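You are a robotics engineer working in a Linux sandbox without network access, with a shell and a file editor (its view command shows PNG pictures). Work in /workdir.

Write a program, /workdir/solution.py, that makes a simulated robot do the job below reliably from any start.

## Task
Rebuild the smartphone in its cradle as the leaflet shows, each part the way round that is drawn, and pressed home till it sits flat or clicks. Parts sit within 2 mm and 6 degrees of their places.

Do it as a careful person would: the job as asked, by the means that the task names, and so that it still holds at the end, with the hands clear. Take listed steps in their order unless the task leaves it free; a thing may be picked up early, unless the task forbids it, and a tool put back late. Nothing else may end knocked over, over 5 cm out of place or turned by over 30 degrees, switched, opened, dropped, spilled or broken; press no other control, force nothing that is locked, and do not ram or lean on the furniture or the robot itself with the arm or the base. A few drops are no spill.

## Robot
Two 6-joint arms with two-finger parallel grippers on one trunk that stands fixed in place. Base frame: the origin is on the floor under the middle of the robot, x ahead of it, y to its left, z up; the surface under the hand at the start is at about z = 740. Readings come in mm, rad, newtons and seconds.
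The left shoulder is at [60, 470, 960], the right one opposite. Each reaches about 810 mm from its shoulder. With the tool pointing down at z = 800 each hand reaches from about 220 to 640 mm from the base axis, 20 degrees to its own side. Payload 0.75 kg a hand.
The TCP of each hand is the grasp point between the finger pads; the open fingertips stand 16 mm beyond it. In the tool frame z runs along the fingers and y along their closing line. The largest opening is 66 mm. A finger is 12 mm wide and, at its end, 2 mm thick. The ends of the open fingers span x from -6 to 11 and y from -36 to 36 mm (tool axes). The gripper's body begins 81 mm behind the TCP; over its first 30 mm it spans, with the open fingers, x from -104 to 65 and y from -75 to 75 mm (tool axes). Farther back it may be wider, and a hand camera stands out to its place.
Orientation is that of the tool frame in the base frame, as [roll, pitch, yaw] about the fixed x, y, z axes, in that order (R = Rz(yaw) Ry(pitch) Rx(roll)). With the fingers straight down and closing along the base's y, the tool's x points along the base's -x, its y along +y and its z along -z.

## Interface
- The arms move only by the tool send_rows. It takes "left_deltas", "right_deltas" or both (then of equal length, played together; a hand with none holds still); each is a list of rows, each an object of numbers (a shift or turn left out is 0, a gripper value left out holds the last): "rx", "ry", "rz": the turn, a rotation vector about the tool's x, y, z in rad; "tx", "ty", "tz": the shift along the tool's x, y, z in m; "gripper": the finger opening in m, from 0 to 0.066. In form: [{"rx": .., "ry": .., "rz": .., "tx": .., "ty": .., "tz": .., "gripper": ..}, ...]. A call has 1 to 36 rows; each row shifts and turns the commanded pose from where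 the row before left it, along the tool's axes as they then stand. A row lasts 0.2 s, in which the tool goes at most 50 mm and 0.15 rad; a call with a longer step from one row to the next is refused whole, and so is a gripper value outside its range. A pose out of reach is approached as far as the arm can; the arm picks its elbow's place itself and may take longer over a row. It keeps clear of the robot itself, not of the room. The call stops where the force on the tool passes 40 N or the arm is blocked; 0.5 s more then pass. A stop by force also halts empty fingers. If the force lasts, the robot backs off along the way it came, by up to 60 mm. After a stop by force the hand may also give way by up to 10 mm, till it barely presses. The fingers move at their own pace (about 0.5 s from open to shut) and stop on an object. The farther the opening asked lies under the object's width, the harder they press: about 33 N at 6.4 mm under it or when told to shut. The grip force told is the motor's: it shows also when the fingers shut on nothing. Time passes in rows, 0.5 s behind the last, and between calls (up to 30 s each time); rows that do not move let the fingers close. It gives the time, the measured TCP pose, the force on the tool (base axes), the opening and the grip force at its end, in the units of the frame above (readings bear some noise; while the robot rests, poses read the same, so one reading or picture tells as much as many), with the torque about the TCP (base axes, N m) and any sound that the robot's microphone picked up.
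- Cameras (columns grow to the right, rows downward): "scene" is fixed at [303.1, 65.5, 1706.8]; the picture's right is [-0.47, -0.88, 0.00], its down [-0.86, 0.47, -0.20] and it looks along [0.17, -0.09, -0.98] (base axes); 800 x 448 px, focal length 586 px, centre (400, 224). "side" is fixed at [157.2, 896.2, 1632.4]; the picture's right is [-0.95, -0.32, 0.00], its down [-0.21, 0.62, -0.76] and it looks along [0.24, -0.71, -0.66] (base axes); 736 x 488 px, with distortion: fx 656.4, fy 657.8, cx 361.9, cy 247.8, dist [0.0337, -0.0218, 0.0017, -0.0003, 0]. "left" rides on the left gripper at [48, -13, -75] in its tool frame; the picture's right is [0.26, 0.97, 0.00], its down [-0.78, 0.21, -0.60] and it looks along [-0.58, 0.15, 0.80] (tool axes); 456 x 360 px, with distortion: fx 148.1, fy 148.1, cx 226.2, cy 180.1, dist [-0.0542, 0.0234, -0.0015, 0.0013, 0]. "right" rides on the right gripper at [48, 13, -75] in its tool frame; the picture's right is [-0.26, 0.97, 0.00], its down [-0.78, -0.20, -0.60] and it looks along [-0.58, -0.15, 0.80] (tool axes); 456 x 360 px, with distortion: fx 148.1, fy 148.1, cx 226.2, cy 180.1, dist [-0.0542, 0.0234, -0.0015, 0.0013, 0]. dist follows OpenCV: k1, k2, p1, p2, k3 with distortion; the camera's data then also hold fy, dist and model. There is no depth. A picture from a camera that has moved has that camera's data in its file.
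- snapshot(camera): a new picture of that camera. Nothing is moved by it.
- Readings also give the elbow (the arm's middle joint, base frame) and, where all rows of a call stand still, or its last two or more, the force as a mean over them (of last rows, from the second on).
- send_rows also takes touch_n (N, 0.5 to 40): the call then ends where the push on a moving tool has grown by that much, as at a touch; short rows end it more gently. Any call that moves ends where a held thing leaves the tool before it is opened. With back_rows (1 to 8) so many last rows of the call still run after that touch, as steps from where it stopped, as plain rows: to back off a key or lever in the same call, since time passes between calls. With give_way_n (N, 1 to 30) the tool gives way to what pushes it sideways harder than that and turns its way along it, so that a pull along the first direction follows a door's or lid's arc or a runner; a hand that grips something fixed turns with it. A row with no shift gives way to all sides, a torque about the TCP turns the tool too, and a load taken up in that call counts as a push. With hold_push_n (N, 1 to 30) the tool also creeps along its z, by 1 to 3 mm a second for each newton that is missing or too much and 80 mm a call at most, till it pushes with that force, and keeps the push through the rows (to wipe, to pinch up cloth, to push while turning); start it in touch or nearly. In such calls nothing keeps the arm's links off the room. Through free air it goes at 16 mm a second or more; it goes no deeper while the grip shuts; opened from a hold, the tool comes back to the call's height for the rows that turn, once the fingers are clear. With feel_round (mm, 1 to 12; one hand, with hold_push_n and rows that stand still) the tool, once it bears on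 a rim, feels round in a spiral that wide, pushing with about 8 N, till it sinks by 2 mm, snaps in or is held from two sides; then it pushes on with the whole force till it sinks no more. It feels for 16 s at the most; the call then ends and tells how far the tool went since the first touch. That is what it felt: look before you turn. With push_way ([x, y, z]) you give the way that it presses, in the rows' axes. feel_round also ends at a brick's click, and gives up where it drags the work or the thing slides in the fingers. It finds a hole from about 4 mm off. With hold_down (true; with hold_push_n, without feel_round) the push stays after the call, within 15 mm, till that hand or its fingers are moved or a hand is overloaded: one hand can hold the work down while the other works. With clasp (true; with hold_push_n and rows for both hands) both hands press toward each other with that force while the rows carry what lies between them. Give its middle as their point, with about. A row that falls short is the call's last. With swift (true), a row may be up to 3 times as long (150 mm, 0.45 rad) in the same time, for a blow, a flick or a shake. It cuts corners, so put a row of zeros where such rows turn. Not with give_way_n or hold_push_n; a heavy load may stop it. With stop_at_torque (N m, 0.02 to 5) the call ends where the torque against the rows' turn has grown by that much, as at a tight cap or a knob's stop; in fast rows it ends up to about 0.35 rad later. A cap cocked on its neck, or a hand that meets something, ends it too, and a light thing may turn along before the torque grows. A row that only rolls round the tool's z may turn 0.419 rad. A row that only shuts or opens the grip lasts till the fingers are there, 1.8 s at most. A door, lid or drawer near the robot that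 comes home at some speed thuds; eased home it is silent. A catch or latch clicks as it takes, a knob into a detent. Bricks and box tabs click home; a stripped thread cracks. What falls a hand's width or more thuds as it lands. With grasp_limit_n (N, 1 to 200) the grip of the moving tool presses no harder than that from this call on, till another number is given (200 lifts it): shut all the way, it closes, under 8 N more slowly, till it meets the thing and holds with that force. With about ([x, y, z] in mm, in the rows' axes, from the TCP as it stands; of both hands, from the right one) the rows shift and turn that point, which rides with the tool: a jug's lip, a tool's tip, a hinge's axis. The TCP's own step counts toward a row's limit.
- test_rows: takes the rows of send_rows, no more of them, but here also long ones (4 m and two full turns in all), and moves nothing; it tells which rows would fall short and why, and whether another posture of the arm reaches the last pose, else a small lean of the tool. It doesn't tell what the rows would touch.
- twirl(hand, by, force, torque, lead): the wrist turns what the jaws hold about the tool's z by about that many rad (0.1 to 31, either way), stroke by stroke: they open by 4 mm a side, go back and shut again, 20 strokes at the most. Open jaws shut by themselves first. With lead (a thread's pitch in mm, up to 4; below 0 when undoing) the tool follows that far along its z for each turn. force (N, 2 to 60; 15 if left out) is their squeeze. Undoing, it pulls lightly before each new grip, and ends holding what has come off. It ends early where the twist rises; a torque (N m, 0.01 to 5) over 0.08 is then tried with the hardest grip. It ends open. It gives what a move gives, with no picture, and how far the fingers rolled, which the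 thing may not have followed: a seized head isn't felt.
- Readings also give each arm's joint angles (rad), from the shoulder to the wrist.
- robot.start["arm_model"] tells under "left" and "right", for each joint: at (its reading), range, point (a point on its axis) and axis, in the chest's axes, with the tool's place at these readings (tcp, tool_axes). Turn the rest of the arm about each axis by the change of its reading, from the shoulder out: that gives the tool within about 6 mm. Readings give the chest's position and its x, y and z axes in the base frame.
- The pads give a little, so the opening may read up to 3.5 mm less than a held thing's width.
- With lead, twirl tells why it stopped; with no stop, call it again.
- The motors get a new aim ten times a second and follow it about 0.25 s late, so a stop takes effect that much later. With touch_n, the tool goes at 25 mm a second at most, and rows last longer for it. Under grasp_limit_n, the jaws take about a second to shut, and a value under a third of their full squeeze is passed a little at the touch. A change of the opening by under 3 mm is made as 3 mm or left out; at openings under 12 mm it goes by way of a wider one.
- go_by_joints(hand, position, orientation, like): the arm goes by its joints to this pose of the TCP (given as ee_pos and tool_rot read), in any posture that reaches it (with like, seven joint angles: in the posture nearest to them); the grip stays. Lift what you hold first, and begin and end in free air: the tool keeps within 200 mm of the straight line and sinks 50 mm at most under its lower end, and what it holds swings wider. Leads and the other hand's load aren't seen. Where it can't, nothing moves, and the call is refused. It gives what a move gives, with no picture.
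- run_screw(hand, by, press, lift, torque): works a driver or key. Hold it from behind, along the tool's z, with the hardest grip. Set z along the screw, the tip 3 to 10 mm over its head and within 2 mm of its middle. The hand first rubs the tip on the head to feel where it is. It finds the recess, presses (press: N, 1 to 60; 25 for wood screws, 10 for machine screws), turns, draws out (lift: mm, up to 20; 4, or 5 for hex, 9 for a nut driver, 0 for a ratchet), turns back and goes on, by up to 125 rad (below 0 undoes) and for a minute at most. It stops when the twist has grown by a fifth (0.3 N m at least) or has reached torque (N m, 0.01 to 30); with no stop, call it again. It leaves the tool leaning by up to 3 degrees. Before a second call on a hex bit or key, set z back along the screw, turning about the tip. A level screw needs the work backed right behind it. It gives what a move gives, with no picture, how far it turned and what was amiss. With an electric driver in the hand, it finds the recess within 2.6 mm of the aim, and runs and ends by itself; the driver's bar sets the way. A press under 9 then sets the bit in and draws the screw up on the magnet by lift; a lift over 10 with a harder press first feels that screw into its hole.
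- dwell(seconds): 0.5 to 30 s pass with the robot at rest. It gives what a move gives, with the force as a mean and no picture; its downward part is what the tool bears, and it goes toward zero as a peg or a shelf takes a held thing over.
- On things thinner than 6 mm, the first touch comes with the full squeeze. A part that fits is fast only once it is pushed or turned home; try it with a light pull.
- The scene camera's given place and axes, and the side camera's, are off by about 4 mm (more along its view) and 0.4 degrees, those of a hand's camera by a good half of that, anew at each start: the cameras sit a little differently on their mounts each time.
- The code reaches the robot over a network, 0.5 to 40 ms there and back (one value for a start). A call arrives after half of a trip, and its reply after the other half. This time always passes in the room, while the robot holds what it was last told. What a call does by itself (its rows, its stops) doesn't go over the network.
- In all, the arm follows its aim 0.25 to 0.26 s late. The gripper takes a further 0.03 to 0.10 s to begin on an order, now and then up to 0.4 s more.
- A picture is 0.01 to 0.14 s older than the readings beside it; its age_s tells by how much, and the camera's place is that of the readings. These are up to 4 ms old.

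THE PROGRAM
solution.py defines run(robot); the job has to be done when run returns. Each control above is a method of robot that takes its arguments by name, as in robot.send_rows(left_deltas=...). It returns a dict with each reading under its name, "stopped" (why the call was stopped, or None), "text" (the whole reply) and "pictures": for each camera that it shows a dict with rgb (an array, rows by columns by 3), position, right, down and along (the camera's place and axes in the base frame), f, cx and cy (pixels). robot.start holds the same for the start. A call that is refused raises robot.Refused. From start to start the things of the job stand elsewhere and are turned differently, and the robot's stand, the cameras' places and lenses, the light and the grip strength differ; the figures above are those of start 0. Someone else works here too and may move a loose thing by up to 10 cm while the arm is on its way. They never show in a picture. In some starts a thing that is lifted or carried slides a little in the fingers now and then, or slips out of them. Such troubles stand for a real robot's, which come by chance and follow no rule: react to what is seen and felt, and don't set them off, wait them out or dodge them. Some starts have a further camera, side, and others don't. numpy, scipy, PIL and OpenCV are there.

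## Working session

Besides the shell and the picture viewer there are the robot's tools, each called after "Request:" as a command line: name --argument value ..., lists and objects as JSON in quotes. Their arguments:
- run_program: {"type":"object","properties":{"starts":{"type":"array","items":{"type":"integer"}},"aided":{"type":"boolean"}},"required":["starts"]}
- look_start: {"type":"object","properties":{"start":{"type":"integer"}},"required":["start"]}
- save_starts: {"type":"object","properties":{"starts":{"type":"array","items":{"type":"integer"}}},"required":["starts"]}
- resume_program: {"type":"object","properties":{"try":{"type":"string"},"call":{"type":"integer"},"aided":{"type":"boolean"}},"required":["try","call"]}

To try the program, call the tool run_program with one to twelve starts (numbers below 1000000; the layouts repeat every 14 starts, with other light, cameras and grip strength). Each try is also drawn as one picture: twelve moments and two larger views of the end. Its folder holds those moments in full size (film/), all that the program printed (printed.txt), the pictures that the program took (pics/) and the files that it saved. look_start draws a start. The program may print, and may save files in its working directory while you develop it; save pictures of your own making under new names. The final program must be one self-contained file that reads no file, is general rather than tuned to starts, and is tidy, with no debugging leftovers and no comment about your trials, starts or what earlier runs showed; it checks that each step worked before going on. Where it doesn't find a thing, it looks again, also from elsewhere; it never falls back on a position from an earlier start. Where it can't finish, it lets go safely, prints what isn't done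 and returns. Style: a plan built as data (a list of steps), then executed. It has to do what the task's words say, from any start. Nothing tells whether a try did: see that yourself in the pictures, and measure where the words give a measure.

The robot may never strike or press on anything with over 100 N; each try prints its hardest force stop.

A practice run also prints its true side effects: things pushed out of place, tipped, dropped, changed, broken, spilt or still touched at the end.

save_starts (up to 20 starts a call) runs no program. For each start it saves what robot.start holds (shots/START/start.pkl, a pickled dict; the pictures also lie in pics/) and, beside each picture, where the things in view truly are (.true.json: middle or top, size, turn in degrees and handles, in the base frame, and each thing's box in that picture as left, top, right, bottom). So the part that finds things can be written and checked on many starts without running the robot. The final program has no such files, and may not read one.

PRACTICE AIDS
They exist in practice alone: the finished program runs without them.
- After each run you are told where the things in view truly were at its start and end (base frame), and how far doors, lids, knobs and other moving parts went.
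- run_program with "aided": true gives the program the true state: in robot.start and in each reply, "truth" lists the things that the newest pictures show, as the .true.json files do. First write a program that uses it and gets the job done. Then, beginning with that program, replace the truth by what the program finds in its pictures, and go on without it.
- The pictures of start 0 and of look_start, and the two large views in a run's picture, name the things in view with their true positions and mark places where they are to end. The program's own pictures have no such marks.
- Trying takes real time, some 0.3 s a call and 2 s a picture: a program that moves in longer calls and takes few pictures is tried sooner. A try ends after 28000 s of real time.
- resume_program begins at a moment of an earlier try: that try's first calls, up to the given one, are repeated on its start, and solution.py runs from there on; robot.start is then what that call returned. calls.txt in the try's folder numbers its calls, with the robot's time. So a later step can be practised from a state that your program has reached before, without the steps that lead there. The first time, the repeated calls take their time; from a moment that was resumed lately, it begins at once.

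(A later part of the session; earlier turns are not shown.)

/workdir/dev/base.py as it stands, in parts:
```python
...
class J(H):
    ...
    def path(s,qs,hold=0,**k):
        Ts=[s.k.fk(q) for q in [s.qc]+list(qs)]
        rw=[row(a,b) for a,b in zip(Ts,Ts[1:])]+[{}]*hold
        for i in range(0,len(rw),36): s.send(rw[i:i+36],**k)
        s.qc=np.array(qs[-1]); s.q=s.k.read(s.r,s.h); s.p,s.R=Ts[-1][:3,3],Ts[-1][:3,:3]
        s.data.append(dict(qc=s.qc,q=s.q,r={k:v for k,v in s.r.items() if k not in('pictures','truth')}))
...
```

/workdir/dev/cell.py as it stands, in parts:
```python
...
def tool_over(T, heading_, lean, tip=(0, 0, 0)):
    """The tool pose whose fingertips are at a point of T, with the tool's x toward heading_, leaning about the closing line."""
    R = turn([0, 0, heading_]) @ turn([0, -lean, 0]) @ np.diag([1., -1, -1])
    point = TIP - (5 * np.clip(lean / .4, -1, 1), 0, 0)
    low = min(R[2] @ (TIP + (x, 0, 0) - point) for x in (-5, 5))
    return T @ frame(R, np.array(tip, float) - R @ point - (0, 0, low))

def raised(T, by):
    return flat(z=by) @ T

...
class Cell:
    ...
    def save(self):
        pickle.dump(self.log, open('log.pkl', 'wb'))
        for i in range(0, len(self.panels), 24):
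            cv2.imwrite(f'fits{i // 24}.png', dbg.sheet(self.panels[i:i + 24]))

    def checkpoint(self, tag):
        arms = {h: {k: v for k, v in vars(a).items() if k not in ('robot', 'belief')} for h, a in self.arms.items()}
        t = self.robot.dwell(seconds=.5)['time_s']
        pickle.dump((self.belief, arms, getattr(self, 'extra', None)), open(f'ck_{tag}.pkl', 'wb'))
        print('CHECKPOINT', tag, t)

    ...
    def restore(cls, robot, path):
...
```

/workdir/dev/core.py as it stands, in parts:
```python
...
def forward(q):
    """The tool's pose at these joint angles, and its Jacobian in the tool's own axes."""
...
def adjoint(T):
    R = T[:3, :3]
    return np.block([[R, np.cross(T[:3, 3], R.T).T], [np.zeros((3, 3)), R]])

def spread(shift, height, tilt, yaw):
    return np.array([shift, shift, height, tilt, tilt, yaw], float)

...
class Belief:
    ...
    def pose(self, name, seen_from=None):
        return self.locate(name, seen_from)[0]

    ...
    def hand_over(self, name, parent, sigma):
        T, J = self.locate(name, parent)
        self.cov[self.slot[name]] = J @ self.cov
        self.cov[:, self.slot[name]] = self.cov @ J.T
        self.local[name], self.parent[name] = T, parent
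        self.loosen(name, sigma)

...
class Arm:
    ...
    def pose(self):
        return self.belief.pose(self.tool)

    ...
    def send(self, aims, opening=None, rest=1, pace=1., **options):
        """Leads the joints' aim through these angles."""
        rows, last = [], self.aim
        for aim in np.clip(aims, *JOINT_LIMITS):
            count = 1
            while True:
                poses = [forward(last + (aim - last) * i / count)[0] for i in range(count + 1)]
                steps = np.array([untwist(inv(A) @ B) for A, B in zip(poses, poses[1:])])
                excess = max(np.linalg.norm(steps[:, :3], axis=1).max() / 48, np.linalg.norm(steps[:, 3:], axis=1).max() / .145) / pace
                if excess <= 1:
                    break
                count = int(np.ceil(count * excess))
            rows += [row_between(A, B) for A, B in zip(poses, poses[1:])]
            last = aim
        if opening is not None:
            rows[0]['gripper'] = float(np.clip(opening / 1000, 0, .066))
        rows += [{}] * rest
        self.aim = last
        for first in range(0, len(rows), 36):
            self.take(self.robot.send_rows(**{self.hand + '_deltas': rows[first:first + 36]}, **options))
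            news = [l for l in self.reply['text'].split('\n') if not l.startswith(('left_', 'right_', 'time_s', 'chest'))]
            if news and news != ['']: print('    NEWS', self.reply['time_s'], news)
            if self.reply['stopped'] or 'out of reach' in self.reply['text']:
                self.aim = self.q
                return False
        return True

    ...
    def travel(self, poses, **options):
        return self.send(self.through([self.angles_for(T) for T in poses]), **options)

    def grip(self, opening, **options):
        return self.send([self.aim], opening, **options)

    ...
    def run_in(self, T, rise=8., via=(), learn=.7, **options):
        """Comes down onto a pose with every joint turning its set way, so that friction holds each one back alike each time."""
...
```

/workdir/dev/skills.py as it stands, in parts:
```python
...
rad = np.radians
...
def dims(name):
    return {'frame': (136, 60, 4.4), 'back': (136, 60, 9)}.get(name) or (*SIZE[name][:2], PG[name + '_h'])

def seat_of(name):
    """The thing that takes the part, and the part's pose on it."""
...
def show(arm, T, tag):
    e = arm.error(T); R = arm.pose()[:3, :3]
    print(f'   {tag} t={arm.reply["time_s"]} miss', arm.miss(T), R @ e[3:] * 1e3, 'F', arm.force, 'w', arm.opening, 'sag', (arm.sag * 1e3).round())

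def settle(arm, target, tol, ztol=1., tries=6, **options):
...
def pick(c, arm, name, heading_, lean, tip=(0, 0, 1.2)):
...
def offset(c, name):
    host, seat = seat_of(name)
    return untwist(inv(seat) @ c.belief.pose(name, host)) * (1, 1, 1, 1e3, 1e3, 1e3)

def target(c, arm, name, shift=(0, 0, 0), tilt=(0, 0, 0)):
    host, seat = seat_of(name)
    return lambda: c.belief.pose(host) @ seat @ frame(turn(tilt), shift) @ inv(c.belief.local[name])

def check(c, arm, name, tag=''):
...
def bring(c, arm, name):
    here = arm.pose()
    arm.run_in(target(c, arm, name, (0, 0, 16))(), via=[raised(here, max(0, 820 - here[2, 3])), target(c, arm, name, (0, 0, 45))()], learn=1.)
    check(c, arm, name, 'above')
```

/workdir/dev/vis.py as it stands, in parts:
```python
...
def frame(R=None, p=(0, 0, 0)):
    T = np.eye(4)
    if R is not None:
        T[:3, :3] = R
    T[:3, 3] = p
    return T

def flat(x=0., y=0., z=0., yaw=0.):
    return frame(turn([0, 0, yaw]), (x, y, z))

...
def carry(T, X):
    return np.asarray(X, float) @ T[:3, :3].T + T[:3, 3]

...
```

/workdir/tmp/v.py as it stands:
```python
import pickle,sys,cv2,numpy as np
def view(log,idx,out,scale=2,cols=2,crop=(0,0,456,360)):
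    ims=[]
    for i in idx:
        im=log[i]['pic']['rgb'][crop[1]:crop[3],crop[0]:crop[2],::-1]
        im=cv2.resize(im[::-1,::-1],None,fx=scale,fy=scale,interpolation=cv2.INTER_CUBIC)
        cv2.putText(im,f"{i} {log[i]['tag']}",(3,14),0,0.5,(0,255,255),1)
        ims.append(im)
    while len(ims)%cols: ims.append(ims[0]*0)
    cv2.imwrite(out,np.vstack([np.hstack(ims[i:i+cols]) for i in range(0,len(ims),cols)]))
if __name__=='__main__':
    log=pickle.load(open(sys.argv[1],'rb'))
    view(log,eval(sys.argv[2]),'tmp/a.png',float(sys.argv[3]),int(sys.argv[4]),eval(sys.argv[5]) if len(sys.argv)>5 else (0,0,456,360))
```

```bash
cd /workdir; cat runs/012_start14/printed.txt | cut -c1-190
```

```text
  see l left tool  like 0.88 shift [-1.43 -0.41  1.24] [1.33 1.26 1.9 ] chi 1.0 sd [0.1  0.09 0.28 4.56 4.75 3.09] blur 0.70
  see r right tool like 0.89 shift [-0.21  1.49 -0.96] [-1.77  4.64  0.03] chi 1.2 sd [0.07 0.07 0.19 3.99 3.92 2.64] blur 0.70
    NEWS 5.7 ["right joints allow a turn about the tool's z of: [5.411, -0.524]"]
    NEWS 11.6 ["left joints allow a turn about the tool's z of: [1.047, -4.887]"]
   cand cradle [  0.7  544.41  64.07   0.  ]
   cand cradle [  0.35 427.61  64.07   0.  ]
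  see l cradle     like 0.88 shift [ 0.99 -2.07 -4.69] [58.89 22.41 -1.45] chi 1.5 sd [0.1  0.12 0.29 7.5  4.93 1.81] blur 0.59
  see l cradle     like 0.93 shift [-0.3  -0.15  0.56] [-0.76 -1.24  0.41] chi 1.6 sd [0.08 0.08 0.2  3.89 2.8  1.21] blur 0.55
    NEWS 13.5 ["left joints allow a turn about the tool's z of: [1.047, -5.061]"]
   cand wide mat [  0.62 512.56 265.65   0.  ]
   cand wide mat [  0.26 572.25 265.65   0.  ]
  see l wide mat   like 0.86 shift [ 0.41  1.01 -1.01] [-4.81 -2.49  0.2 ] chi 1.5 sd [0.09 0.06 0.12 1.69 1.66 0.7 ] blur 0.55
   cand back [  0.36 575.64 387.71   0.  ]
   cand back [  0.34 564.37 387.71   0.  ]
   cand back [  0.34 662.54  86.77 272.  ]
  see l back       like 0.85 shift [-3.13  2.9  -1.48] [-87.47  25.07   1.07] chi 1.9 sd [ 1.07  1.27  1.87 10.   16.95 11.04] blur 0.55
    NEWS 16.8 ["right joints allow a turn about the tool's z of: [4.887, -1.047]"]
   cand module mat [   0.63  465.8  -177.02    4.  ]
   cand module mat [   0.28  478.78 -248.41   12.  ]
  see r module mat like 0.87 shift [ 1.04  0.89 -1.73] [-2.39 34.32  8.97] chi 1.3 sd [0.08 0.08 0.12 2.07 1.91 0.8 ] blur 0.58
  see r module mat like 0.86 shift [-0.25  0.3   0.12] [-0.74  0.66  0.53] chi 1.6 sd [0.07 0.08 0.1  1.7  1.51 0.74] blur 0.55
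    NEWS 18.9 ["right joints allow a turn about the tool's z of: [5.411, -0.524]"]
    NEWS 21.0 ["left joints allow a turn about the tool's z of: [0.698, -5.236]"]
  see l wide mat   like 0.82 shift [-1.08 -2.37 -0.33] [ 4.08  6.54 -2.89] chi 1.7 sd [0.04 0.03 0.04 0.66 0.56 0.35] blur 0.55
  see l frame      like 0.84 shift [-0.08  0.01  0.36] [ 1.66 -2.21  0.58] chi 1.8 sd [0.05 0.04 0.08 3.28 2.23 0.9 ] blur 0.55
    NEWS 23.1 ["left joints allow a turn about the tool's z of: [0.698, -5.236]"]
   run t=23.1 miss [-0.83  0.75 -1.27] [ 3.02 -3.4  -3.31] F [-5.   4.2  2.4] w 66.0 sag [ -0. -11.   9.  27.  -8. -19.]
  see l frame      like 0.86 shift [ 0.02 -0.13  0.25] [ 0.82 -0.42  0.16] chi 1.2 sd [0.04 0.03 0.06 2.67 1.58 0.68] blur 0.55
    NEWS 24.7 ["left joints allow a turn about the tool's z of: [0.873, -5.236]"]
   run t=24.7 miss [0.79 0.43 0.58] [-0.4   3.29  6.6 ] F [-6.9  4.2  2.6] w 66.0 sag [  1.  -9.   3.  19.   0. -15.]
    NEWS 26.2 ["left joints allow a turn about the tool's z of: [0.873, -5.236]"]
   run t=26.2 miss [ 0.58 -0.54 -0.91] [ 0.76  3.9  -1.86] F [-5.8  4.3  1.9] w 66.0 sag [ 1. -7. -2. 13.  3. -8.]
    NEWS 27.8 ["left joints allow a turn about the tool's z of: [0.698, -5.236]"]
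   run t=27.8 miss [-0.38 -0.16  0.03] [-3.9  -1.88  3.04] F [-5.3  4.8  2.7] w 66.0 sag [  1.  -8.   1.  15.   0. -13.]
    NEWS 29.3 ["left joints allow a turn about the tool's z of: [0.698, -5.236]"]
   shut t=29.3 miss [-1.08  1.26 -0.48] [-1.95 -1.16  1.98] F [-1.6  2.7  1.9] w 58.8 sag [  1.  -8.   1.  15.   0. -13.]
   grasp force 27.8
    NEWS 30.8 ["left joints allow a turn about the tool's z of: [0.698, -5.236]"]
  see l frame      like 0.88 shift [ 0.38 -1.26  0.48] [ 4.88 -6.62  0.96] chi 2.0 sd [0.04 0.03 0.05 2.84 1.47 0.64] blur 0.55
   held [-0.81  0.12 -0.33  0.    0.01 -0.  ] [-0.74 -0.04 -0.01  2.98 -7.88  2.95] 58.8
    NEWS 33.5 ["left joints allow a turn about the tool's z of: [0.873, -5.061]"]
  see l cradle     like 0.93 shift [-0.69  0.01  0.63] [4.16 5.58 0.24] chi 1.7 sd [0.11 0.05 0.07 1.94 1.69 0.63] blur 0.55
  see l frame      like 0.88 shift [ 0.07 -0.04 -0.21] [-0.92 -0.93  0.21] chi 0.7 sd [0.04 0.03 0.05 2.71 1.5  0.61] blur 0.55
   OFFSET above [ 3.02  0.55 13.67 -0.93 -7.72 11.56]
CHECKPOINT frame_above 34.9
    NEWS 36.4 ["left joints allow a turn about the tool's z of: [0.873, -5.236]"]
   run t=36.4 miss [ 0.49 -1.02 -0.55] [-0.66 -3.05  1.96] F [-9.1 10.1  1.8] w 58.8 sag [ -1. -19.  21.  14. -15. -11.]
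    NEWS 37.9 ["left joints allow a turn about the tool's z of: [0.873, -5.061]"]
   run t=37.9 miss [-0.77 -0.82 -0.92] [-1.18  3.6  -5.38] F [-5.7  4.   2.1] w 58.8 sag [ -1. -18.  21.  11. -16.  -7.]
    NEWS 39.4 ["left joints allow a turn about the tool's z of: [0.873, -5.236]"]
   run t=39.4 miss [-0.04 -0.17  0.72] [1.57 5.46 0.97] F [-8.7 10.9  2. ] w 58.8 sag [ -1. -16.  14.   6.  -9.  -3.]
  see l cradle     like 0.90 shift [-0.07  0.13 -0.1 ] [0.65 0.09 0.75] chi 0.9 sd [0.08 0.04 0.06 1.37 1.34 0.55] blur 0.55
  see l frame      like 0.84 shift [-0.01 -0.01 -0.07] [ 0.75 -2.06 -0.1 ] chi 0.3 sd [0.04 0.03 0.06 2.84 1.61 0.7 ] blur 0.55
   OFFSET hover [ 0.12  0.04  5.29 -1.46 -7.58 -1.68]
    NEWS 41.2 ["left joints allow a turn about the tool's z of: [0.873, -5.236]"]
   down t=41.2 miss [ 0.48  0.12 -1.8 ] [1.07 0.59 0.62] F [-4.1  4.2  3.2] w 58.8 sag [ -1. -16.  14.   6.  -9.  -3.]
[-0.48 -0.12  0.3  -1.07 -0.58 -0.62]
  see l cradle     like 0.85 shift [-0.35  0.14 -0.27] [0.5  0.65 0.15] chi 2.8 sd [0.06 0.04 0.05 1.24 1.11 0.56] blur 0.55
  see l frame      like 0.82 shift [0.02 0.01 0.11] [ 2.11 -7.87  0.45] chi 0.6 sd [0.04 0.03 0.05 3.28 1.7  0.75] blur 0.55
   OFFSET down [-0.16 -0.22  0.59  0.59 -8.77 -0.27]
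    NEWS 42.7 ["left joints allow a turn about the tool's z of: [0.873, -5.061]"]
   press 5 t=42.7 miss [ 0.43  0.77 -1.75] [ 0.41 -1.46 -1.43] F [-16.4  16.6   9.8] w 58.8 sag [ -1. -16.  14.   6.  -9.  -3.]
[ 0.15 -0.54  0.35  1.58 -6.78  4.19]
    NEWS 43.9 ["left joints allow a turn about the tool's z of: [0.873, -5.061]"]
   press 12 t=43.9 miss [ 0.2   0.55 -1.7 ] [ 2.74  8.95 -2.39] F [-5.1  2.8 17.7] w 58.8 sag [ -1. -16.  14.   6.  -9.  -3.]
[  0.41  -0.33   0.27  -0.82 -17.16   5.17]
    NEWS 45.0 ["left joints allow a turn about the tool's z of: [0.873, -5.061]"]
   press 24 t=45.0 miss [-3.22  1.1   3.35] [ 1.04 13.73 -3.23] F [-14.9  12.4  20.2] w 58.8 sag [ -1. -16.  14.   6.  -9.  -3.]
[  3.85  -0.9   -4.79   0.85 -21.96   6.01]
  see l cradle     like 0.57 shift [ 0.35 -0.33 -0.22] [-1.34 -1.32 -0.6 ] chi 2.9 sd [0.07 0.05 0.06 1.43 1.24 0.69] blur 0.55
  see l frame      like 0.64 shift [-2.46  0.29  1.49] [-21.65 -41.33 -10.58] chi 9.6 sd [0.07 0.06 0.15 5.39 3.35 1.4 ] blur 0.55
   OFFSET pressed [  1.14  -0.35  -3.32 -19.31 -62.11  -4.27]
    NEWS 46.7 ["left joints allow a turn about the tool's z of: [0.873, -5.061]"]
   eased t=46.7 miss [ 1.11 -0.71 -0.08] [ 1.86 -9.91 -5.61] F [ 10.6 -11.6  -4.3] w 58.8 sag [ -1. -16.  14.   6.  -9.  -3.]
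    NEWS 48.8 ["left joints allow a turn about the tool's z of: [0.873, -5.061]"]
   open t=48.8 miss [ 1.6  -1.43 -1.3 ] [ -4.59 -12.7   -8.65] F [-5.4  5.4  1.3] w 66.0 sag [ -1. -16.  14.   6.  -9.  -3.]
    NEWS 50.1 ["left joints allow a turn about the tool's z of: [0.873, -5.236]"]
  see l cradle     like 0.60 shift [-0.72 -0.44  0.45] [ 8.51 -0.21  3.5 ] chi 4.7 sd [0.07 0.07 0.12 2.25 1.69 1.1 ] blur 0.55
  see l frame      like 0.87 shift [-0.16 -1.12  0.98] [  7.58  54.8  -12.15] chi 4.4 sd [0.05 0.04 0.08 4.9  2.59 0.87] blur 0.55
   OFFSET left [ -3.6    1.11   2.1   -9.66  17.61 -10.53]
    NEWS 53.0 ["left joints allow a turn about the tool's z of: [0.698, -5.411]"]
    NEWS 60.8 ["right joints allow a turn about the tool's z of: [1.571, -4.363]"]
    NEWS 62.1 ["right joints allow a turn about the tool's z of: [1.571, -4.363]"]
  see r module mat like 0.84 shift [ 2.62 -3.07 -1.9 ] [  1.08 -31.88 -15.16] chi 2.0 sd [0.06 0.06 0.08 1.27 0.84 0.78] blur 0.55
  see r sock       like 0.87 shift [-0.14 -0.14  0.02] [ 0.06 -0.11 -1.53] chi 0.4 sd [0.14 0.12 0.22 4.42 4.31 9.25] blur 0.55
    NEWS 63.9 ["right joints allow a turn about the tool's z of: [1.571, -4.363]"]
   run t=63.9 miss [ 0.62 -0.05 -1.17] [-0.57 -0.33  2.45] F [-7.6 -2.3  2.7] w 42.0 sag [-2. -8.  3. -4. -6. -6.]
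  see r sock       like 0.87 shift [-0.17  0.23  0.09] [ 0.15  0.18 -1.59] chi 1.1 sd [0.1  0.09 0.3  4.88 4.82 8.29] blur 0.55
    NEWS 65.5 ["right joints allow a turn about the tool's z of: [1.571, -4.363]"]
   run t=65.5 miss [-0.49  0.2   1.37] [-1.11  2.31 -5.15] F [-7.1 -1.4  3.4] w 42.0 sag [ -1. -12.   6.  -6.  -6.   3.]
    NEWS 67.0 ["right joints allow a turn about the tool's z of: [1.571, -4.363]"]
   run t=67.0 miss [ 0.35  1.35 -1.31] [2.94 1.28 0.84] F [-7.5 -2.8  3.6] w 42.0 sag [-1. -9.  3. -3. -6.  2.]
    NEWS 68.5 ["right joints allow a turn about the tool's z of: [1.571, -4.363]"]
   run t=68.5 miss [ 0.63 -1.01 -0.33] [-0.87 -1.36  4.27] F [-7.1 -2.6  2.7] w 42.0 sag [-2. -7.  1. -5. -4. -1.]
    NEWS 70.0 ["right joints allow a turn about the tool's z of: [1.571, -4.363]"]
   run t=70.0 miss [-0.03 -0.88 -0.11] [ 0.94  1.17 -2.13] F [-8.2 -1.8  2.1] w 42.0 sag [-3. -8.  3. -3. -4. -2.]
    NEWS 71.5 ["right joints allow a turn about the tool's z of: [1.571, -4.363]"]
   shut t=71.5 miss [-0.9  -1.3  -1.01] [-2.63 -1.7  -2.55] F [-7.  -2.   2.1] w 16.8 sag [-3. -8.  3. -3. -4. -2.]
   grasp force 28.1
    NEWS 72.9 ["right joints allow a turn about the tool's z of: [1.571, -4.363]"]
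  see r sock       like 0.90 shift [ 0.83 -0.12 -0.04] [ -1.16   3.38 -15.24] chi 1.3 sd [ 0.21  0.17  0.55 29.5  29.48 13.79] blur 0.55
   held [-1.65 -0.25  0.16 -0.01 -0.    0.02] [ -0.15  -1.38  -1.04  -3.85   1.77 -17.76] 16.8
    NEWS 75.7 ["right joints allow a turn about the tool's z of: [0.873, -5.061]"]
  see r cradle     like 0.78 shift [-5.07 -9.02  1.99] [14.56 -3.15 -5.59] chi 3.7 sd [0.06 0.04 0.09 1.57 1.15 0.69] blur 0.55
  see r frame      like 0.84 shift [ 0.04 -0.09  0.18] [-7.01  1.71 -1.  ] chi 1.6 sd [0.06 0.04 0.11 3.08 1.93 0.83] blur 0.57
  see r sock       like 0.74 shift [ 0.08 -0.03 -0.11] [-1.63 -3.5  -5.38] chi 0.4 sd [ 0.24  0.24  0.61 32.79 32.64 15.58] blur 0.59
   OFFSET above [  6.38   8.81  11.   -18.22  -2.5    3.26]
CHECKPOINT sock_above 77.1
cradle [550.53  42.99 746.05] [ 0.01  0.   -0.25] [2.51 2.71 0.1  0.49 0.49 6.67]
wide mat [513.   257.54 745.93] [-0.01 -0.02 -2.49] [2.6  2.64 0.18 0.97 0.97 6.59]
board [426.12 216.28 752.91] [-0.01 -0.02 -2.49] [ 2.61  2.61  0.25  4.12  4.11 11.97]
bat [430.03 306.2  752.9 ] [-0.01 -0.02 -2.49] [ 2.71  2.61  0.26  4.12  4.11 11.97]
frame [546.95  44.08 759.53] [-0.89  1.09 -0.89] [2.51 2.69 0.18 3.32 2.17 6.71]
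module mat [ 478.94 -170.89  745.85] [0.   0.03 3.47] [2.65 2.45 0.19 0.97 0.97 7.8 ]
sock [502.49  48.23 775.73] [-1.93  0.96 -0.69] [ 2.52  2.6   0.63 32.82 32.65 16.9 ]
left [  4.62   2.6   -3.46  -0.76 -50.87 -23.19]
right [ -0.61   2.88  -0.98 -40.11  -5.17  51.57]
```

```bash
cd /workdir; sed -i "s/'time_s', 'chest'))\]/'time_s', 'chest')) and 'joints allow' not in l]/" dev/core.py; python3 tmp/v.py runs/012_start14/log.pkl "range(6,16)" 1 4; cat runs/012_start14/calls.txt | tr '\n' ';'
```

```text
1 5.7 s send_rows;2 11.6 s send_rows;3 11.6 s snapshot;4 13.5 s send_rows;5 13.5 s snapshot;6 16.8 s send_rows;7 16.8 s snapshot;8 18.9 s send_rows;9 21.0 s send_rows;10 21.0 s snapshot;11 23.1 s send_rows;12 23.1 s snapshot;13 24.7 s send_rows;14 26.2 s send_rows;15 27.8 s send_rows;16 29.3 s send_rows;17 30.8 s send_rows;18 30.8 s snapshot;19 33.5 s send_rows;20 33.5 s snapshot;21 34.9 s dwell;22 36.4 s send_rows;23 37.9 s send_rows;24 39.4 s send_rows;25 39.4 s snapshot;26 41.2 s send_rows;27 41.2 s snapshot;28 42.7 s send_rows;29 43.9 s send_rows;30 45.0 s send_rows;31 45.0 s snapshot;32 46.7 s send_rows;33 48.8 s send_rows;34 50.1 s send_rows;35 50.2 s snapshot;36 53.0 s send_rows;37 60.8 s send_rows;38 62.1 s send_rows;39 62.1 s snapshot;40 63.9 s send_rows;41 63.9 s snapshot;42 65.5 s send_rows;43 67.0 s send_rows;44 68.5 s send_rows;45 70.0 s send_rows;46 71.5 s send_rows;47 72.9 s send_rows;48 72.9 s snapshot;49 75.7 s send_rows;50 75.7 s snapshot;51 77.1 s dwell;
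```

View /workdir/tmp/a.png

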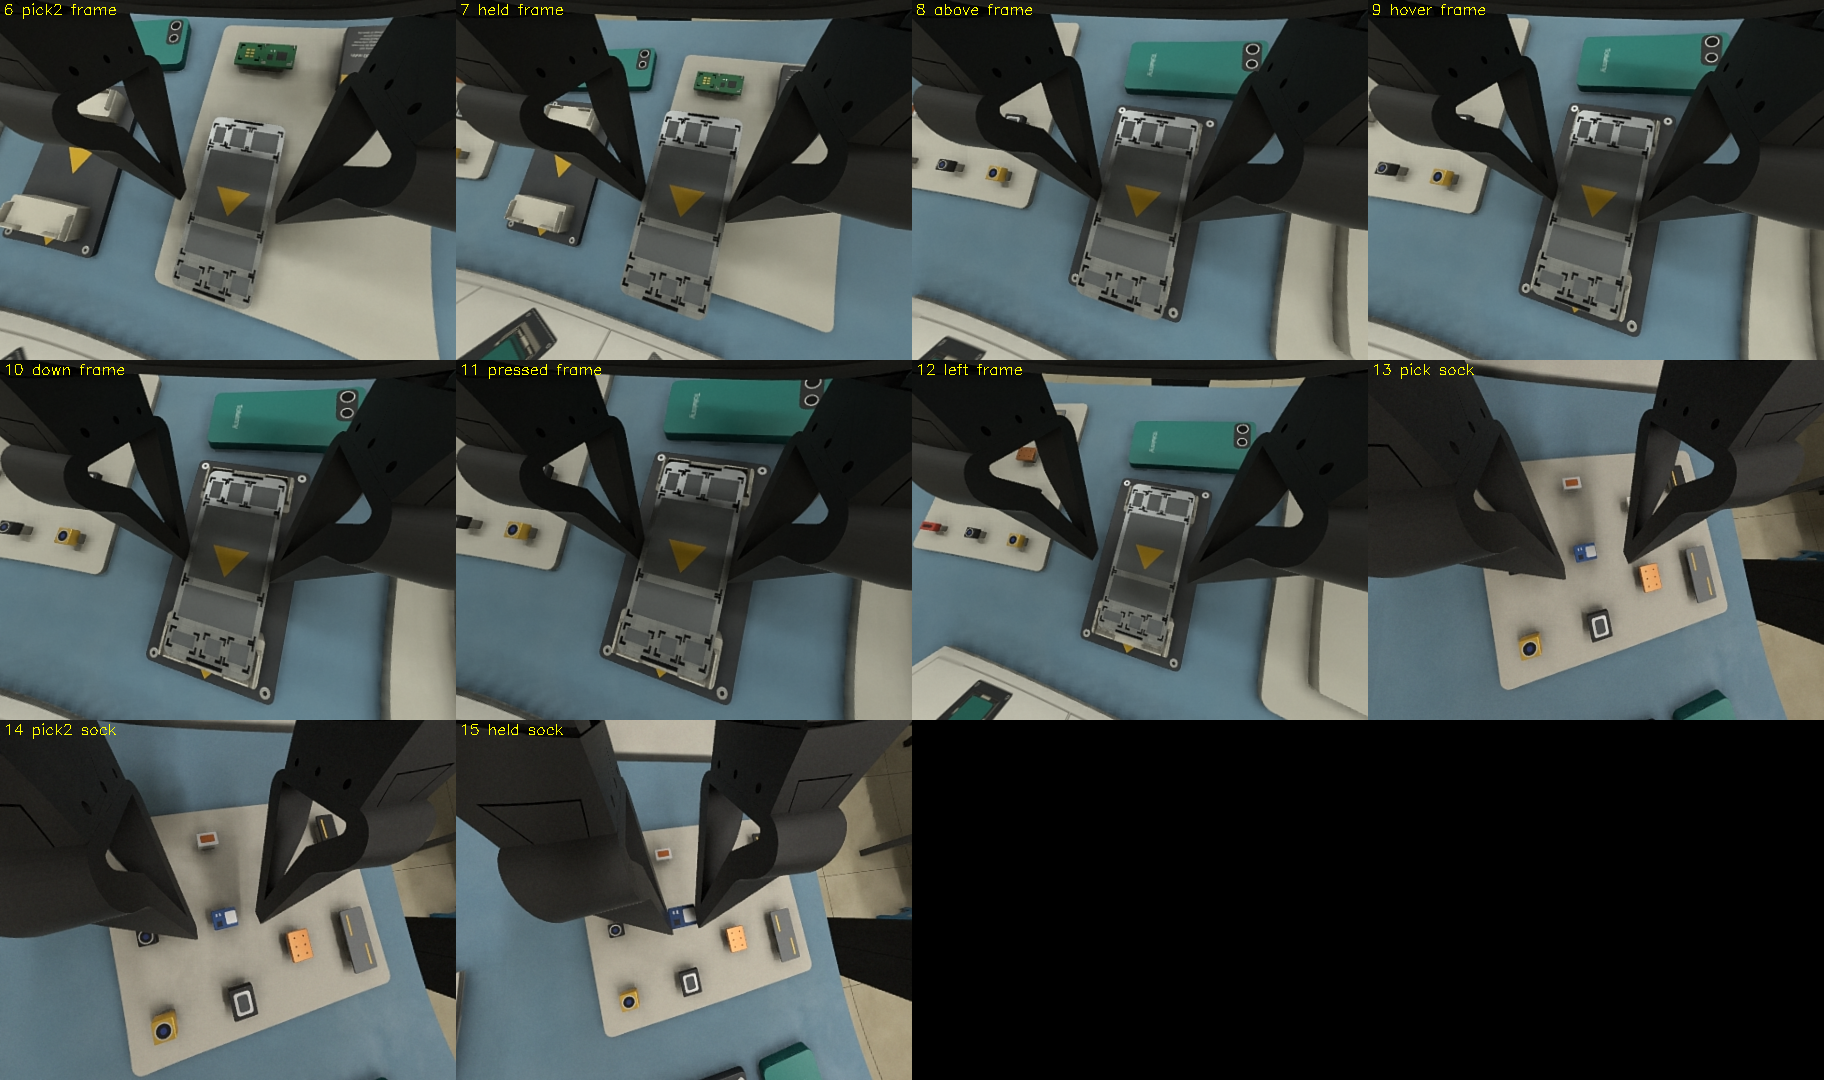

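```bash
cd /workdir; cat > solution.py <<'EOF'
import sys; sys.path.insert(0,'/workdir/dev')
from skills import *
def run(robot):
    c=Cell.restore(robot,'/workdir/runs/012_start14/ck_frame_above.pkl'); L,R=c.arms['left'],c.arms['right']; b=c.belief
    try:
        settle(L,target(c,L,'frame',(0,0,6)),.8,1.)
        T=target(c,L,'frame',(0,0,-1.5))(); L.run_in(T,learn=0); show(L,T,'down'); print(offset(c,'frame'))
        check(c,L,'frame','down')
        L.grip(66,rest=2); show(L,T,'open'); b.hand_over('frame','cradle',spread(.3,.3,.01,.01))
        L.travel([raised(T,10),raised(T,30)],pace=.5)
        check(c,L,'frame','left')
        L.travel([raised(T,80),tool_over(flat(420,250,900),0,rad(20))])
        pick(c,R,'sock',rad(90),rad(32),(0,0,1.5))
        bring(c,R,'sock')
        settle(R,target(c,R,'sock',(0,0,5)),.8,1.)
        check(c,R,'sock','hover')
        c.checkpoint('sock_above')
        for i in range(8):
            T=target(c,R,'sock',(0,0,-.7))(); R.run_in(T,learn=0,rise=7); show(R,T,'down'); print('   pred',offset(c,'sock'))
            check(c,R,'sock','down')
        for d in (3,6,10):
            R.travel([raised(T,-d)],rest=2); show(R,T,f'press {d}'); print(offset(c,'sock'))
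        check(c,R,'sock','pressed')
    finally: c.save()
EOF
```

```text
(no output)
```

Request:
resume_program --try "runs/012_start14" --call 21 --aided true

```text
start 14: the program ran to its end; ended at 100 s after 50 calls; force stops 0; side effects: sp port is still touched; picture: runs/013_start14/film.png
truly, at the start (base frame, mm): screen frame middle [553.0, 212.0, 756.0], turned -92.0 degrees; earpiece middle [559.0, -226.0, 755.0], turned -86.0 degrees; loudspeaker middle [496.0, -106.0, 756.0], turned -86.0 degrees; vibration unit middle [504.0, -230.0, 756.0], turned -86.0 degrees; main board middle [416.0, 217.0, 755.0], turned -92.0 degrees; flat battery pack middle [420.0, 307.0, 756.0], turned -92.0 degrees; main camera middle [551.0, -102.0, 756.0], turned -86.0 degrees; wide camera middle [555.0, -164.0, 756.0], turned -86.0 degrees; charging socket block middle [500.0, -168.0, 756.0], turned -86.0 degrees; chip shield middle [443.0, -137.0, 754.0], turned -86.0 degrees; card reader middle [447.0, -207.0, 754.0], turned -86.0 degrees; board cover middle [385.0, -131.0, 754.0], turned -86.0 degrees; speaker cover middle [391.0, -220.0, 754.0], turned -86.0 degrees; back cover middle [399.0, 62.0, 744.0], turned 5.0 degrees; module mat middle [470.0, -170.0, 746.0], turned -86.0 degrees; wide plug middle [355.0, -458.0, 744.0], turned -90.0 degrees
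truly, at the end (base frame, mm): screen frame middle [540.0, 45.0, 761.0], turned -90.0 degrees; earpiece middle [559.0, -226.0, 755.0], turned -86.0 degrees; loudspeaker middle [496.0, -106.0, 756.0], turned -86.0 degrees; vibration unit middle [504.0, -230.0, 756.0], turned -86.0 degrees; main board middle [416.0, 217.0, 755.0], turned -92.0 degrees; flat battery pack middle [420.0, 307.0, 756.0], turned -92.0 degrees; main camera middle [551.0, -102.0, 756.0], turned -86.0 degrees; wide camera middle [555.0, -164.0, 756.0], turned -86.0 degrees; charging socket block middle [491.0, 42.0, 767.0], turned -89.0 degrees; chip shield middle [443.0, -137.0, 754.0], turned -86.0 degrees; card reader middle [447.0, -207.0, 754.0], turned -86.0 degrees; board cover middle [385.0, -131.0, 754.0], turned -86.0 degrees; speaker cover middle [391.0, -220.0, 754.0], turned -86.0 degrees; back cover middle [399.0, 62.0, 744.0], turned 5.0 degrees; wide parts mat middle [503.0, 259.0, 746.0], turned -92.0 degrees; module mat middle [470.0, -170.0, 746.0], turned -86.0 degrees
e r frame      like 0.81 shift [-0.    0.11 -0.09] [ 0.74  0.36 -1.59] chi 2.0 sd [0.04 0.03 0.06 1.18 0.98 0.56] blur 0.55
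  see r sock       like 0.74 shift [ 0.02 -0.02 -0.14] [ 2.11 -7.87 -0.65] chi 0.3 sd [ 0.34  0.29  0.82 48.23 45.6  17.6 ] blur 0.56
   OFFSET down [ 0.29  0.48  0.58  1.7  -6.44  3.08]
   down t=94.7 miss [-0.2  -0.44 -1.23] [-0.43 -1.82 -2.88] F [-14.6 -11.9   3.8] w 16.8 sag [ -1. -21.  22.   9. -17. -11.]
   pred [0.2  0.43 0.53 0.42 1.78 2.9 ]
  see r cradle     like 0.75 shift [0.03 0.1  0.03] [-0.31 -0.08 -0.73] chi 1.2 sd [0.03 0.03 0.05 0.88 0.78 0.45] blur 0.55
  see r frame      like 0.81 shift [ 0.03  0.1  -0.07] [ 1.5   0.41 -0.57] chi 1.8 sd [0.04 0.03 0.06 1.12 0.94 0.53] blur 0.56
  see r sock       like 0.75 shift [ 0.    0.02 -0.12] [ 3.7  -7.67  0.19] chi 0.2 sd [ 0.35  0.3   0.83 49.78 46.9  17.64] blur 0.56
   OFFSET down [ 0.17  0.33  0.43  3.2  -5.99  3.42]
   down t=96.7 miss [-1.2  -2.6  -4.13] [-4.21  2.9  -1.57] F [-13.2  -9.8   1.8] w 16.8 sag [ -1. -21.  22.   9. -17. -11.]
   pred [ 1.2   2.57  3.45  4.21 -2.91  1.54]
  see r cradle     like 0.76 shift [-0.11 -0.19  0.18] [-4.01 -1.15  1.  ] chi 3.2 sd [0.04 0.03 0.06 0.87 0.71 0.47] blur 0.55
  see r frame      like 0.80 shift [-0.02  0.03  0.  ] [ 0.79 -0.46  0.11] chi 0.8 sd [0.04 0.03 0.07 1.21 1.02 0.59] blur 0.56
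  see r sock       like 0.72 shift [ 0.02  0.06 -0.02] [-0.67 -6.32 -2.23] chi 0.2 sd [ 0.36  0.32  0.86 51.36 48.2  18.33] blur 0.57
   OFFSET down [ 1.32  2.74  3.37  5.42 -8.37 -1.14]
   press 3 t=98.2 miss [-1.96 -2.84 -2.31] [-10.29   4.36   0.79] F [13.  11.6 -2.4] w 16.8 sag [ -1. -21.  22.   9. -17. -11.]
[  1.61   2.87   1.6    9.65 -10.01  -3.66]
   press 6 t=99.4 miss [-2.41 -3.02 -2.17] [-14.61  14.22  -1.37] F [-4.5 -3.6  4.3] w 16.8 sag [ -1. -21.  22.   9. -17. -11.]
[  2.12   3.07   1.45  14.02 -19.88  -1.64]
   press 10 t=100.5 miss [-2.54 -1.92 -2.11] [-7.62 10.46  0.37] F [-13.2 -10.2   2.2] w 16.8 sag [ -1. -21.  22.   9. -17. -11.]
[  2.23   1.94   1.4    7.01 -16.13  -3.32]
  see r cradle     like 0.75 shift [-0.12 -0.2   0.12] [-0.35 -0.24  2.32] chi 2.3 sd [0.04 0.03 0.06 0.87 0.71 0.47] blur 0.55
  see r frame      like 0.80 shift [ 0.01 -0.05 -0.08] [ 0.97 -0.24  0.97] chi 1.2 sd [0.04 0.03 0.07 1.22 1.02 0.58] blur 0.56
  see r sock       like 0.74 shift [ 0.03 -0.02  0.03] [ 0.35 -5.15 -2.35] chi 0.2 sd [ 0.37  0.32  0.87 52.86 49.39 18.5 ] blur 0.56
   OFFSET pressed [  2.34   2.17   1.4    7.13 -21.05  -7.34]
```

```bash
cd /workdir; ls runs; cat runs/013*/printed.txt | cut -c1-170 | grep -v "see . cradle"
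```

```text
002_start5
003_start0
004_start14
005_start14
006_start14
007_start14
008_start14
009_start14
010_start14
011_start14
012_start14
013_start14
   run t=36.5 miss [-0.23 -1.18 -0.66] [-1.44 -1.1  -1.46] F [-5.8  6.1  1.6] w 58.8 sag [ -1. -22.  26.  11. -18.  -8.]
   run t=38.0 miss [-0.05 -0.45 -0.4 ] [-0.44  0.79 -1.  ] F [-9.5  9.6  1.3] w 58.8 sag [ -1. -20.  24.  10. -18.  -7.]
   down t=39.5 miss [ 0.29  0.32 -2.02] [-0.31  2.48  1.09] F [-10.3  12.    4. ] w 58.8 sag [ -1. -20.  24.  10. -18.  -7.]
[-0.28 -0.31  0.52  0.29 -2.49 -1.09]
  see l frame      like 0.82 shift [-0.    0.01  0.03] [ 3.02 -6.42  0.33] chi 0.5 sd [0.05 0.03 0.05 3.28 1.71 0.74] blur 0.55
   OFFSET down [-0.07 -0.26  0.63  2.68 -7.29 -0.23]
   open t=42.2 miss [ 0.13 -0.31 -3.75] [-4.48 -0.93 -4.18] F [-6.6  6.3  0.8] w 66.0 sag [ -1. -20.  24.  10. -18.  -7.]
  see l frame      like 0.84 shift [-0.2  -0.2  -1.11] [-4.49 -3.14 -2.95] chi 2.4 sd [0.05 0.04 0.09 5.66 2.89 0.98] blur 0.55
   OFFSET left [ 0.19  0.16  1.45  1.67 -6.36  3.11]
  see r module mat like 0.85 shift [ 2.68 -3.28 -1.94] [  0.97 -31.71 -13.71] chi 1.9 sd [0.05 0.05 0.07 1.12 0.74 0.69] blur 0.55
  see r sock       like 0.87 shift [-0.26 -0.08  0.03] [ 0.01 -0.16 -2.54] chi 0.6 sd [0.13 0.11 0.22 4.39 4.29 9.09] blur 0.55
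   run t=57.7 miss [-0.44 -0.68 -0.24] [-3.53 -0.78 -2.31] F [-7.8 -1.8  2.3] w 42.0 sag [ -2. -12.   8.  -4.  -7.   1.]
  see r sock       like 0.86 shift [-0.03 -0.21  0.04] [-0.18 -0.01 -1.58] chi 0.8 sd [0.1  0.09 0.3  4.86 4.82 8.27] blur 0.55
   run t=59.2 miss [ 1.1   0.41 -0.12] [ 0.81 -2.14  1.33] F [-7.5 -2.2  2.5] w 42.0 sag [-2. -9.  3. -5. -7. -1.]
   run t=60.8 miss [-1.2   0.12 -1.12] [0.38 2.92 2.72] F [-6.  -1.9  2.4] w 42.0 sag [-2. -8.  4. -4. -6. -3.]
   run t=62.3 miss [-1.02 -0.8   0.58] [-1.29 -0.62  2.5 ] F [-7.4 -3.2  2.1] w 42.0 sag [ -2. -11.   7.  -4.  -6.  -4.]
   run t=63.8 miss [ 0.18 -0.16  0.3 ] [ 2.48  1.45 -2.45] F [-6.4 -2.   3.5] w 42.0 sag [ -3. -11.   7.  -2.  -6.  -5.]
   shut t=65.3 miss [-0.36 -0.35  0.7 ] [ 0.91 -2.12 -2.56] F [-8.7 -2.6  2.9] w 16.8 sag [ -3. -11.   7.  -2.  -6.  -5.]
   grasp force 27.5
  see r sock       like 0.88 shift [ 0.51  0.4  -0.18] [ -6.87  -2.1  -12.41] chi 1.1 sd [ 0.21  0.17  0.55 29.26 29.34 13.  ] blur 0.55
   held [ 0.44 -0.05 -0.39 -0.01 -0.01  0.01] [  0.13   0.07   0.52  -6.03  -4.2  -14.94] 16.8
  see r frame      like 0.79 shift [ 0.14 -0.03 -0.13] [-12.22   4.02  -1.44] chi 2.4 sd [0.06 0.04 0.12 2.99 1.94 0.87] blur 0.58
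  see r sock       like 0.76 shift [ 0.04 -0.05 -0.16] [ 0.35 -6.9  -4.55] chi 0.5 sd [ 0.23  0.22  0.6  32.5  32.31 14.67] blur 0.59
   OFFSET above [ 6.21  7.27 11.94 -8.15 -4.24 10.93]
   run t=71.5 miss [ 1.58  1.16 -0.22] [-3.57 -3.89  3.82] F [-12.   -9.7   2.2] w 16.8 sag [ -3. -19.  17.   4. -12.  -8.]
   run t=73.0 miss [-1.39  0.77 -0.88] [ 3.04  6.68 -3.82] F [-12.1 -10.2   2.7] w 16.8 sag [ -2. -19.  19.   8. -14.  -7.]
   run t=74.6 miss [-1.79  0.48 -0.07] [3.21 1.04 2.48] F [-12.  -10.3   2.6] w 16.8 sag [ -1. -23.  27.  12. -18. -11.]
   run t=76.1 miss [-0.19  0.39  1.08] [-2.83 -0.27  3.3 ] F [-12.5 -10.4   1.9] w 16.8 sag [ -1. -22.  22.   9. -13.  -9.]
   run t=77.6 miss [0.96 0.79 0.56] [ 3.48 -4.12 -1.04] F [-10.4  -9.6   1.2] w 16.8 sag [ -1. -21.  21.   9. -15. -10.]
   run t=79.2 miss [ 0.2  -0.06 -0.58] [ 0.24 -1.65  0.58] F [-12.1  -9.5   2.8] w 16.8 sag [ -1. -21.  22.   9. -17. -11.]
  see r frame      like 0.79 shift [-0.01 -0.13 -0.13] [-3.74  3.76  0.34] chi 2.4 sd [0.05 0.04 0.09 1.82 1.39 0.72] blur 0.55
  see r sock       like 0.73 shift [ 0.01 -0.06 -0.15] [ 1.98 -6.66 -0.84] chi 0.4 sd [ 0.26  0.24  0.65 35.43 35.   15.99] blur 0.55
   OFFSET hover [ 0.08  0.31  5.53 -0.42 -6.65 -0.18]
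CHECKPOINT sock_above 80.7
   down t=82.2 miss [-0.05 -0.49 -1.95] [-5.73  4.73  0.58] F [-8.9 -7.8  2.5] w 16.8 sag [ -1. -21.  22.   9. -17. -11.]
   pred [ 0.07  0.48  1.24  5.76 -4.7  -0.65]
  see r frame      like 0.80 shift [-0.02 -0.03  0.  ] [-1.35  1.99  0.17] chi 1.3 sd [0.04 0.03 0.07 1.44 1.13 0.61] blur 0.55
  see r sock       like 0.76 shift [ 0.02 -0.01 -0.16] [ 2.67 -8.27  0.15] chi 0.3 sd [ 0.27  0.25  0.69 38.01 37.21 16.29] blur 0.55
   OFFSET down [  0.1    0.39   0.97   7.51 -13.81  -1.09]
   down t=84.4 miss [-0.7  -0.67 -2.19] [-2.83  2.59  1.18] F [-10.4  -8.5   1.9] w 16.8 sag [ -1. -21.  22.   9. -17. -11.]
   pred [ 0.7   0.64  1.49  2.84 -2.55 -1.22]
  see r frame      like 0.80 shift [ 0.17  0.16 -0.07] [-0.61  2.18 -2.74] chi 3.5 sd [0.04 0.03 0.07 1.32 1.06 0.6 ] blur 0.55
  see r sock       like 0.74 shift [ 0.    0.03 -0.14] [ 2.9  -7.64 -0.93] chi 0.3 sd [ 0.28  0.26  0.72 40.39 39.23 16.64] blur 0.55
   OFFSET down [  0.42   0.3    1.35   5.58 -11.51  -0.44]
   down t=86.4 miss [-0.7  -0.61 -1.78] [-3.01  3.33 -4.31] F [-4.6 -4.7  2.5] w 16.8 sag [ -1. -21.  22.   9. -17. -11.]
   pred [ 0.73  0.6   1.08  3.03 -3.39  4.25]
  see r frame      like 0.80 shift [0.15 0.15 0.04] [-0.81  0.25  1.57] chi 2.7 sd [0.04 0.03 0.07 1.24 1.02 0.58] blur 0.56
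  see r sock       like 0.76 shift [-0.02  0.   -0.12] [ 1.3  -7.26 -0.67] chi 0.3 sd [ 0.3   0.27  0.75 42.59 41.02 16.92] blur 0.56
   OFFSET down [ 0.43  0.5   0.91  6.31 -9.81  2.11]
   down t=88.4 miss [-0.3  -0.24 -1.32] [ 0.2   0.14 -4.9 ] F [-11.3 -11.    2.9] w 16.8 sag [ -1. -21.  22.   9. -17. -11.]
   pred [ 0.32  0.22  0.63 -0.21 -0.22  4.9 ]
  see r frame      like 0.80 shift [ 0.02  0.07 -0.09] [0.93 0.42 0.38] chi 1.2 sd [0.04 0.03 0.06 1.2  0.98 0.56] blur 0.56
  see r sock       like 0.76 shift [ 0.01  0.02 -0.13] [ 2.26 -7.65 -0.54] chi 0.3 sd [ 0.31  0.28  0.77 44.63 42.67 17.13] blur 0.57
   OFFSET down [ 0.3   0.27  0.54  3.27 -7.92  4.01]
   down t=90.3 miss [-0.86 -1.4  -2.16] [-6.19  2.19 -0.41] F [-12.1  -9.8   2.7] w 16.8 sag [ -1. -21.  22.   9. -17. -11.]
   pred [ 0.86  1.39  1.45  6.2  -2.18  0.39]
  see r frame      like 0.80 shift [ 0.01 -0.15 -0.12] [ 0.91 -0.46  3.19] chi 3.3 sd [0.04 0.03 0.07 1.19 0.99 0.57] blur 0.56
  see r sock       like 0.74 shift [-0.    0.05 -0.04] [-0.87 -6.32 -2.13] chi 0.2 sd [ 0.33  0.3   0.8  46.55 44.33 17.93] blur 0.57
   OFFSET down [ 0.89  1.87  1.47  6.38 -7.73 -3.75]
   down t=92.3 miss [-0.23 -0.71 -1.36] [ 0.15 -1.3  -2.67] F [-15.4 -12.7   4.9] w 16.8 sag [ -1. -21.  22.   9. -17. -11.]
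   pred [ 0.23  0.69  0.67 -0.16  1.26  2.69]
  see r frame      like 0.81 shift [-0.    0.11 -0.09] [ 0.74  0.36 -1.59] chi 2.0 sd [0.04 0.03 0.06 1.18 0.98 0.56] blur 0.55
  see r sock       like 0.74 shift [ 0.02 -0.02 -0.14] [ 2.11 -7.87 -0.65] chi 0.3 sd [ 0.34  0.29  0.82 48.23 45.6  17.6 ] blur 0.56
   OFFSET down [ 0.29  0.48  0.58  1.7  -6.44  3.08]
   down t=94.7 miss [-0.2  -0.44 -1.23] [-0.43 -1.82 -2.88] F [-14.6 -11.9   3.8] w 16.8 sag [ -1. -21.  22.   9. -17. -11.]
   pred [0.2  0.43 0.53 0.42 1.78 2.9 ]
  see r frame      like 0.81 shift [ 0.03  0.1  -0.07] [ 1.5   0.41 -0.57] chi 1.8 sd [0.04 0.03 0.06 1.12 0.94 0.53] blur 0.56
  see r sock       like 0.75 shift [ 0.    0.02 -0.12] [ 3.7  -7.67  0.19] chi 0.2 sd [ 0.35  0.3   0.83 49.78 46.9  17.64] blur 0.56
   OFFSET down [ 0.17  0.33  0.43  3.2  -5.99  3.42]
   down t=96.7 miss [-1.2  -2.6  -4.13] [-4.21  2.9  -1.57] F [-13.2  -9.8   1.8] w 16.8 sag [ -1. -21.  22.   9. -17. -11.]
   pred [ 1.2   2.57  3.45  4.21 -2.91  1.54]
  see r frame      like 0.80 shift [-0.02  0.03  0.  ] [ 0.79 -0.46  0.11] chi 0.8 sd [0.04 0.03 0.07 1.21 1.02 0.59] blur 0.56
  see r sock       like 0.72 shift [ 0.02  0.06 -0.02] [-0.67 -6.32 -2.23] chi 0.2 sd [ 0.36  0.32  0.86 51.36 48.2  18.33] blur 0.57
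   OFFSET down [ 1.32  2.74  3.37  5.42 -8.37 -1.14]
   press 3 t=98.2 miss [-1.96 -2.84 -2.31] [-10.29   4.36   0.79] F [13.  11.6 -2.4] w 16.8 sag [ -1. -21.  22.   9. -17. -11.]
[  1.61   2.87   1.6    9.65 -10.01  -3.66]
   press 6 t=99.4 miss [-2.41 -3.02 -2.17] [-14.61  14.22  -1.37] F [-4.5 -3.6  4.3] w 16.8 sag [ -1. -21.  22.   9. -17. -11.]
[  2.12   3.07   1.45  14.02 -19.88  -1.64]
   press 10 t=100.5 miss [-2.54 -1.92 -2.11] [-7.62 10.46  0.37] F [-13.2 -10.2   2.2] w 16.8 sag [ -1. -21.  22.   9. -17. -11.]
[  2.23   1.94   1.4    7.01 -16.13  -3.32]
  see r frame      like 0.80 shift [ 0.01 -0.05 -0.08] [ 0.97 -0.24  0.97] chi 1.2 sd [0.04 0.03 0.07 1.22 1.02 0.58] blur 0.56
  see r sock       like 0.74 shift [ 0.03 -0.02  0.03] [ 0.35 -5.15 -2.35] chi 0.2 sd [ 0.37  0.32  0.87 52.86 49.39 18.5 ] blur 0.56
   OFFSET pressed [  2.34   2.17   1.4    7.13 -21.05  -7.34]
```

```bash
cd /workdir; grep dwell runs/013_start14/calls.txt; cat >> dev/skills.py <<'EOF'

def release(c, arm, name, by=5):
    host, seat = seat_of(name)
    c.belief.hand_over(name, host, spread(.4, .5, .03, .02))
    arm.grip(arm.opening + by, rest=1)
    T = arm.pose()
    arm.travel([raised(T, 8), raised(T, 22)], pace=.5)

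def press(c, arm, name, point=(0, 0), forces=(8, 14, 20, 26), lean=38):
    b = c.belief
    def at(dz):
        top = carry(b.pose(name), (*point, dims(name)[2] + dz))
        d = top - b.pose(arm.base)[:3, 3]
        return lambda: tool_over(flat(*top), np.arctan2(d[1], d[0]), rad(lean))
    arm.run_in(at(8)(), via=[at(25)()], opening=0, learn=1.)
    check(c, arm, name, 'prepress')
    settle(arm, at(3), 1.2, 1.5, rise=6)
    T = at(-1)(); arm.run_in(T, rise=6, learn=0); show(arm, T, 'touch')
    aim0, q0 = arm.aim, arm.q
    J = forward(arm.q)[1]; R = arm.pose()[:3, :3]
    Jt = R @ (adjoint(frame(None, -TIP)) @ J)[:3] / 1000
    K = np.array([100, 265, 227, 30, 37, 10.])
    for F in forces:
        arm.send([aim0 + Jt.T @ (0, 0, -F) / K], rest=2); show(arm, T, f'push {F}'); print('      lag', ((arm.aim - arm.q) * 1e3).round(), arm.reply[arm.hand + '_wrist_torque'], 'q', arm.q)
    arm.send([aim0], rest=0)
    arm.travel([raised(T, 10), raised(T, 22)], pace=.5)
    check(c, arm, name, 'pressed')
EOF
cat > solution.py <<'EOF'
import sys; sys.path.insert(0,'/workdir/dev')
from skills import *
def run(robot):
    c=Cell.restore(robot,'/workdir/runs/013_start14/ck_sock_above.pkl'); L,R=c.arms['left'],c.arms['right']; b=c.belief
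    try:
        for i in range(12):
            T=target(c,R,'sock',(0,0,-.7))(); R.run_in(T,learn=0,rise=7); show(R,T,'down'); print('   pred',offset(c,'sock'),R.aim)
            if offset(c,'sock')[2]<.75: break
        release(c,R,'sock')
        check(c,R,'sock','released')
        c.checkpoint('sock_released')
        press(c,R,'sock')
    finally: c.save()
EOF
```

```text
21 34.9 s dwell
51 80.7 s dwell
```

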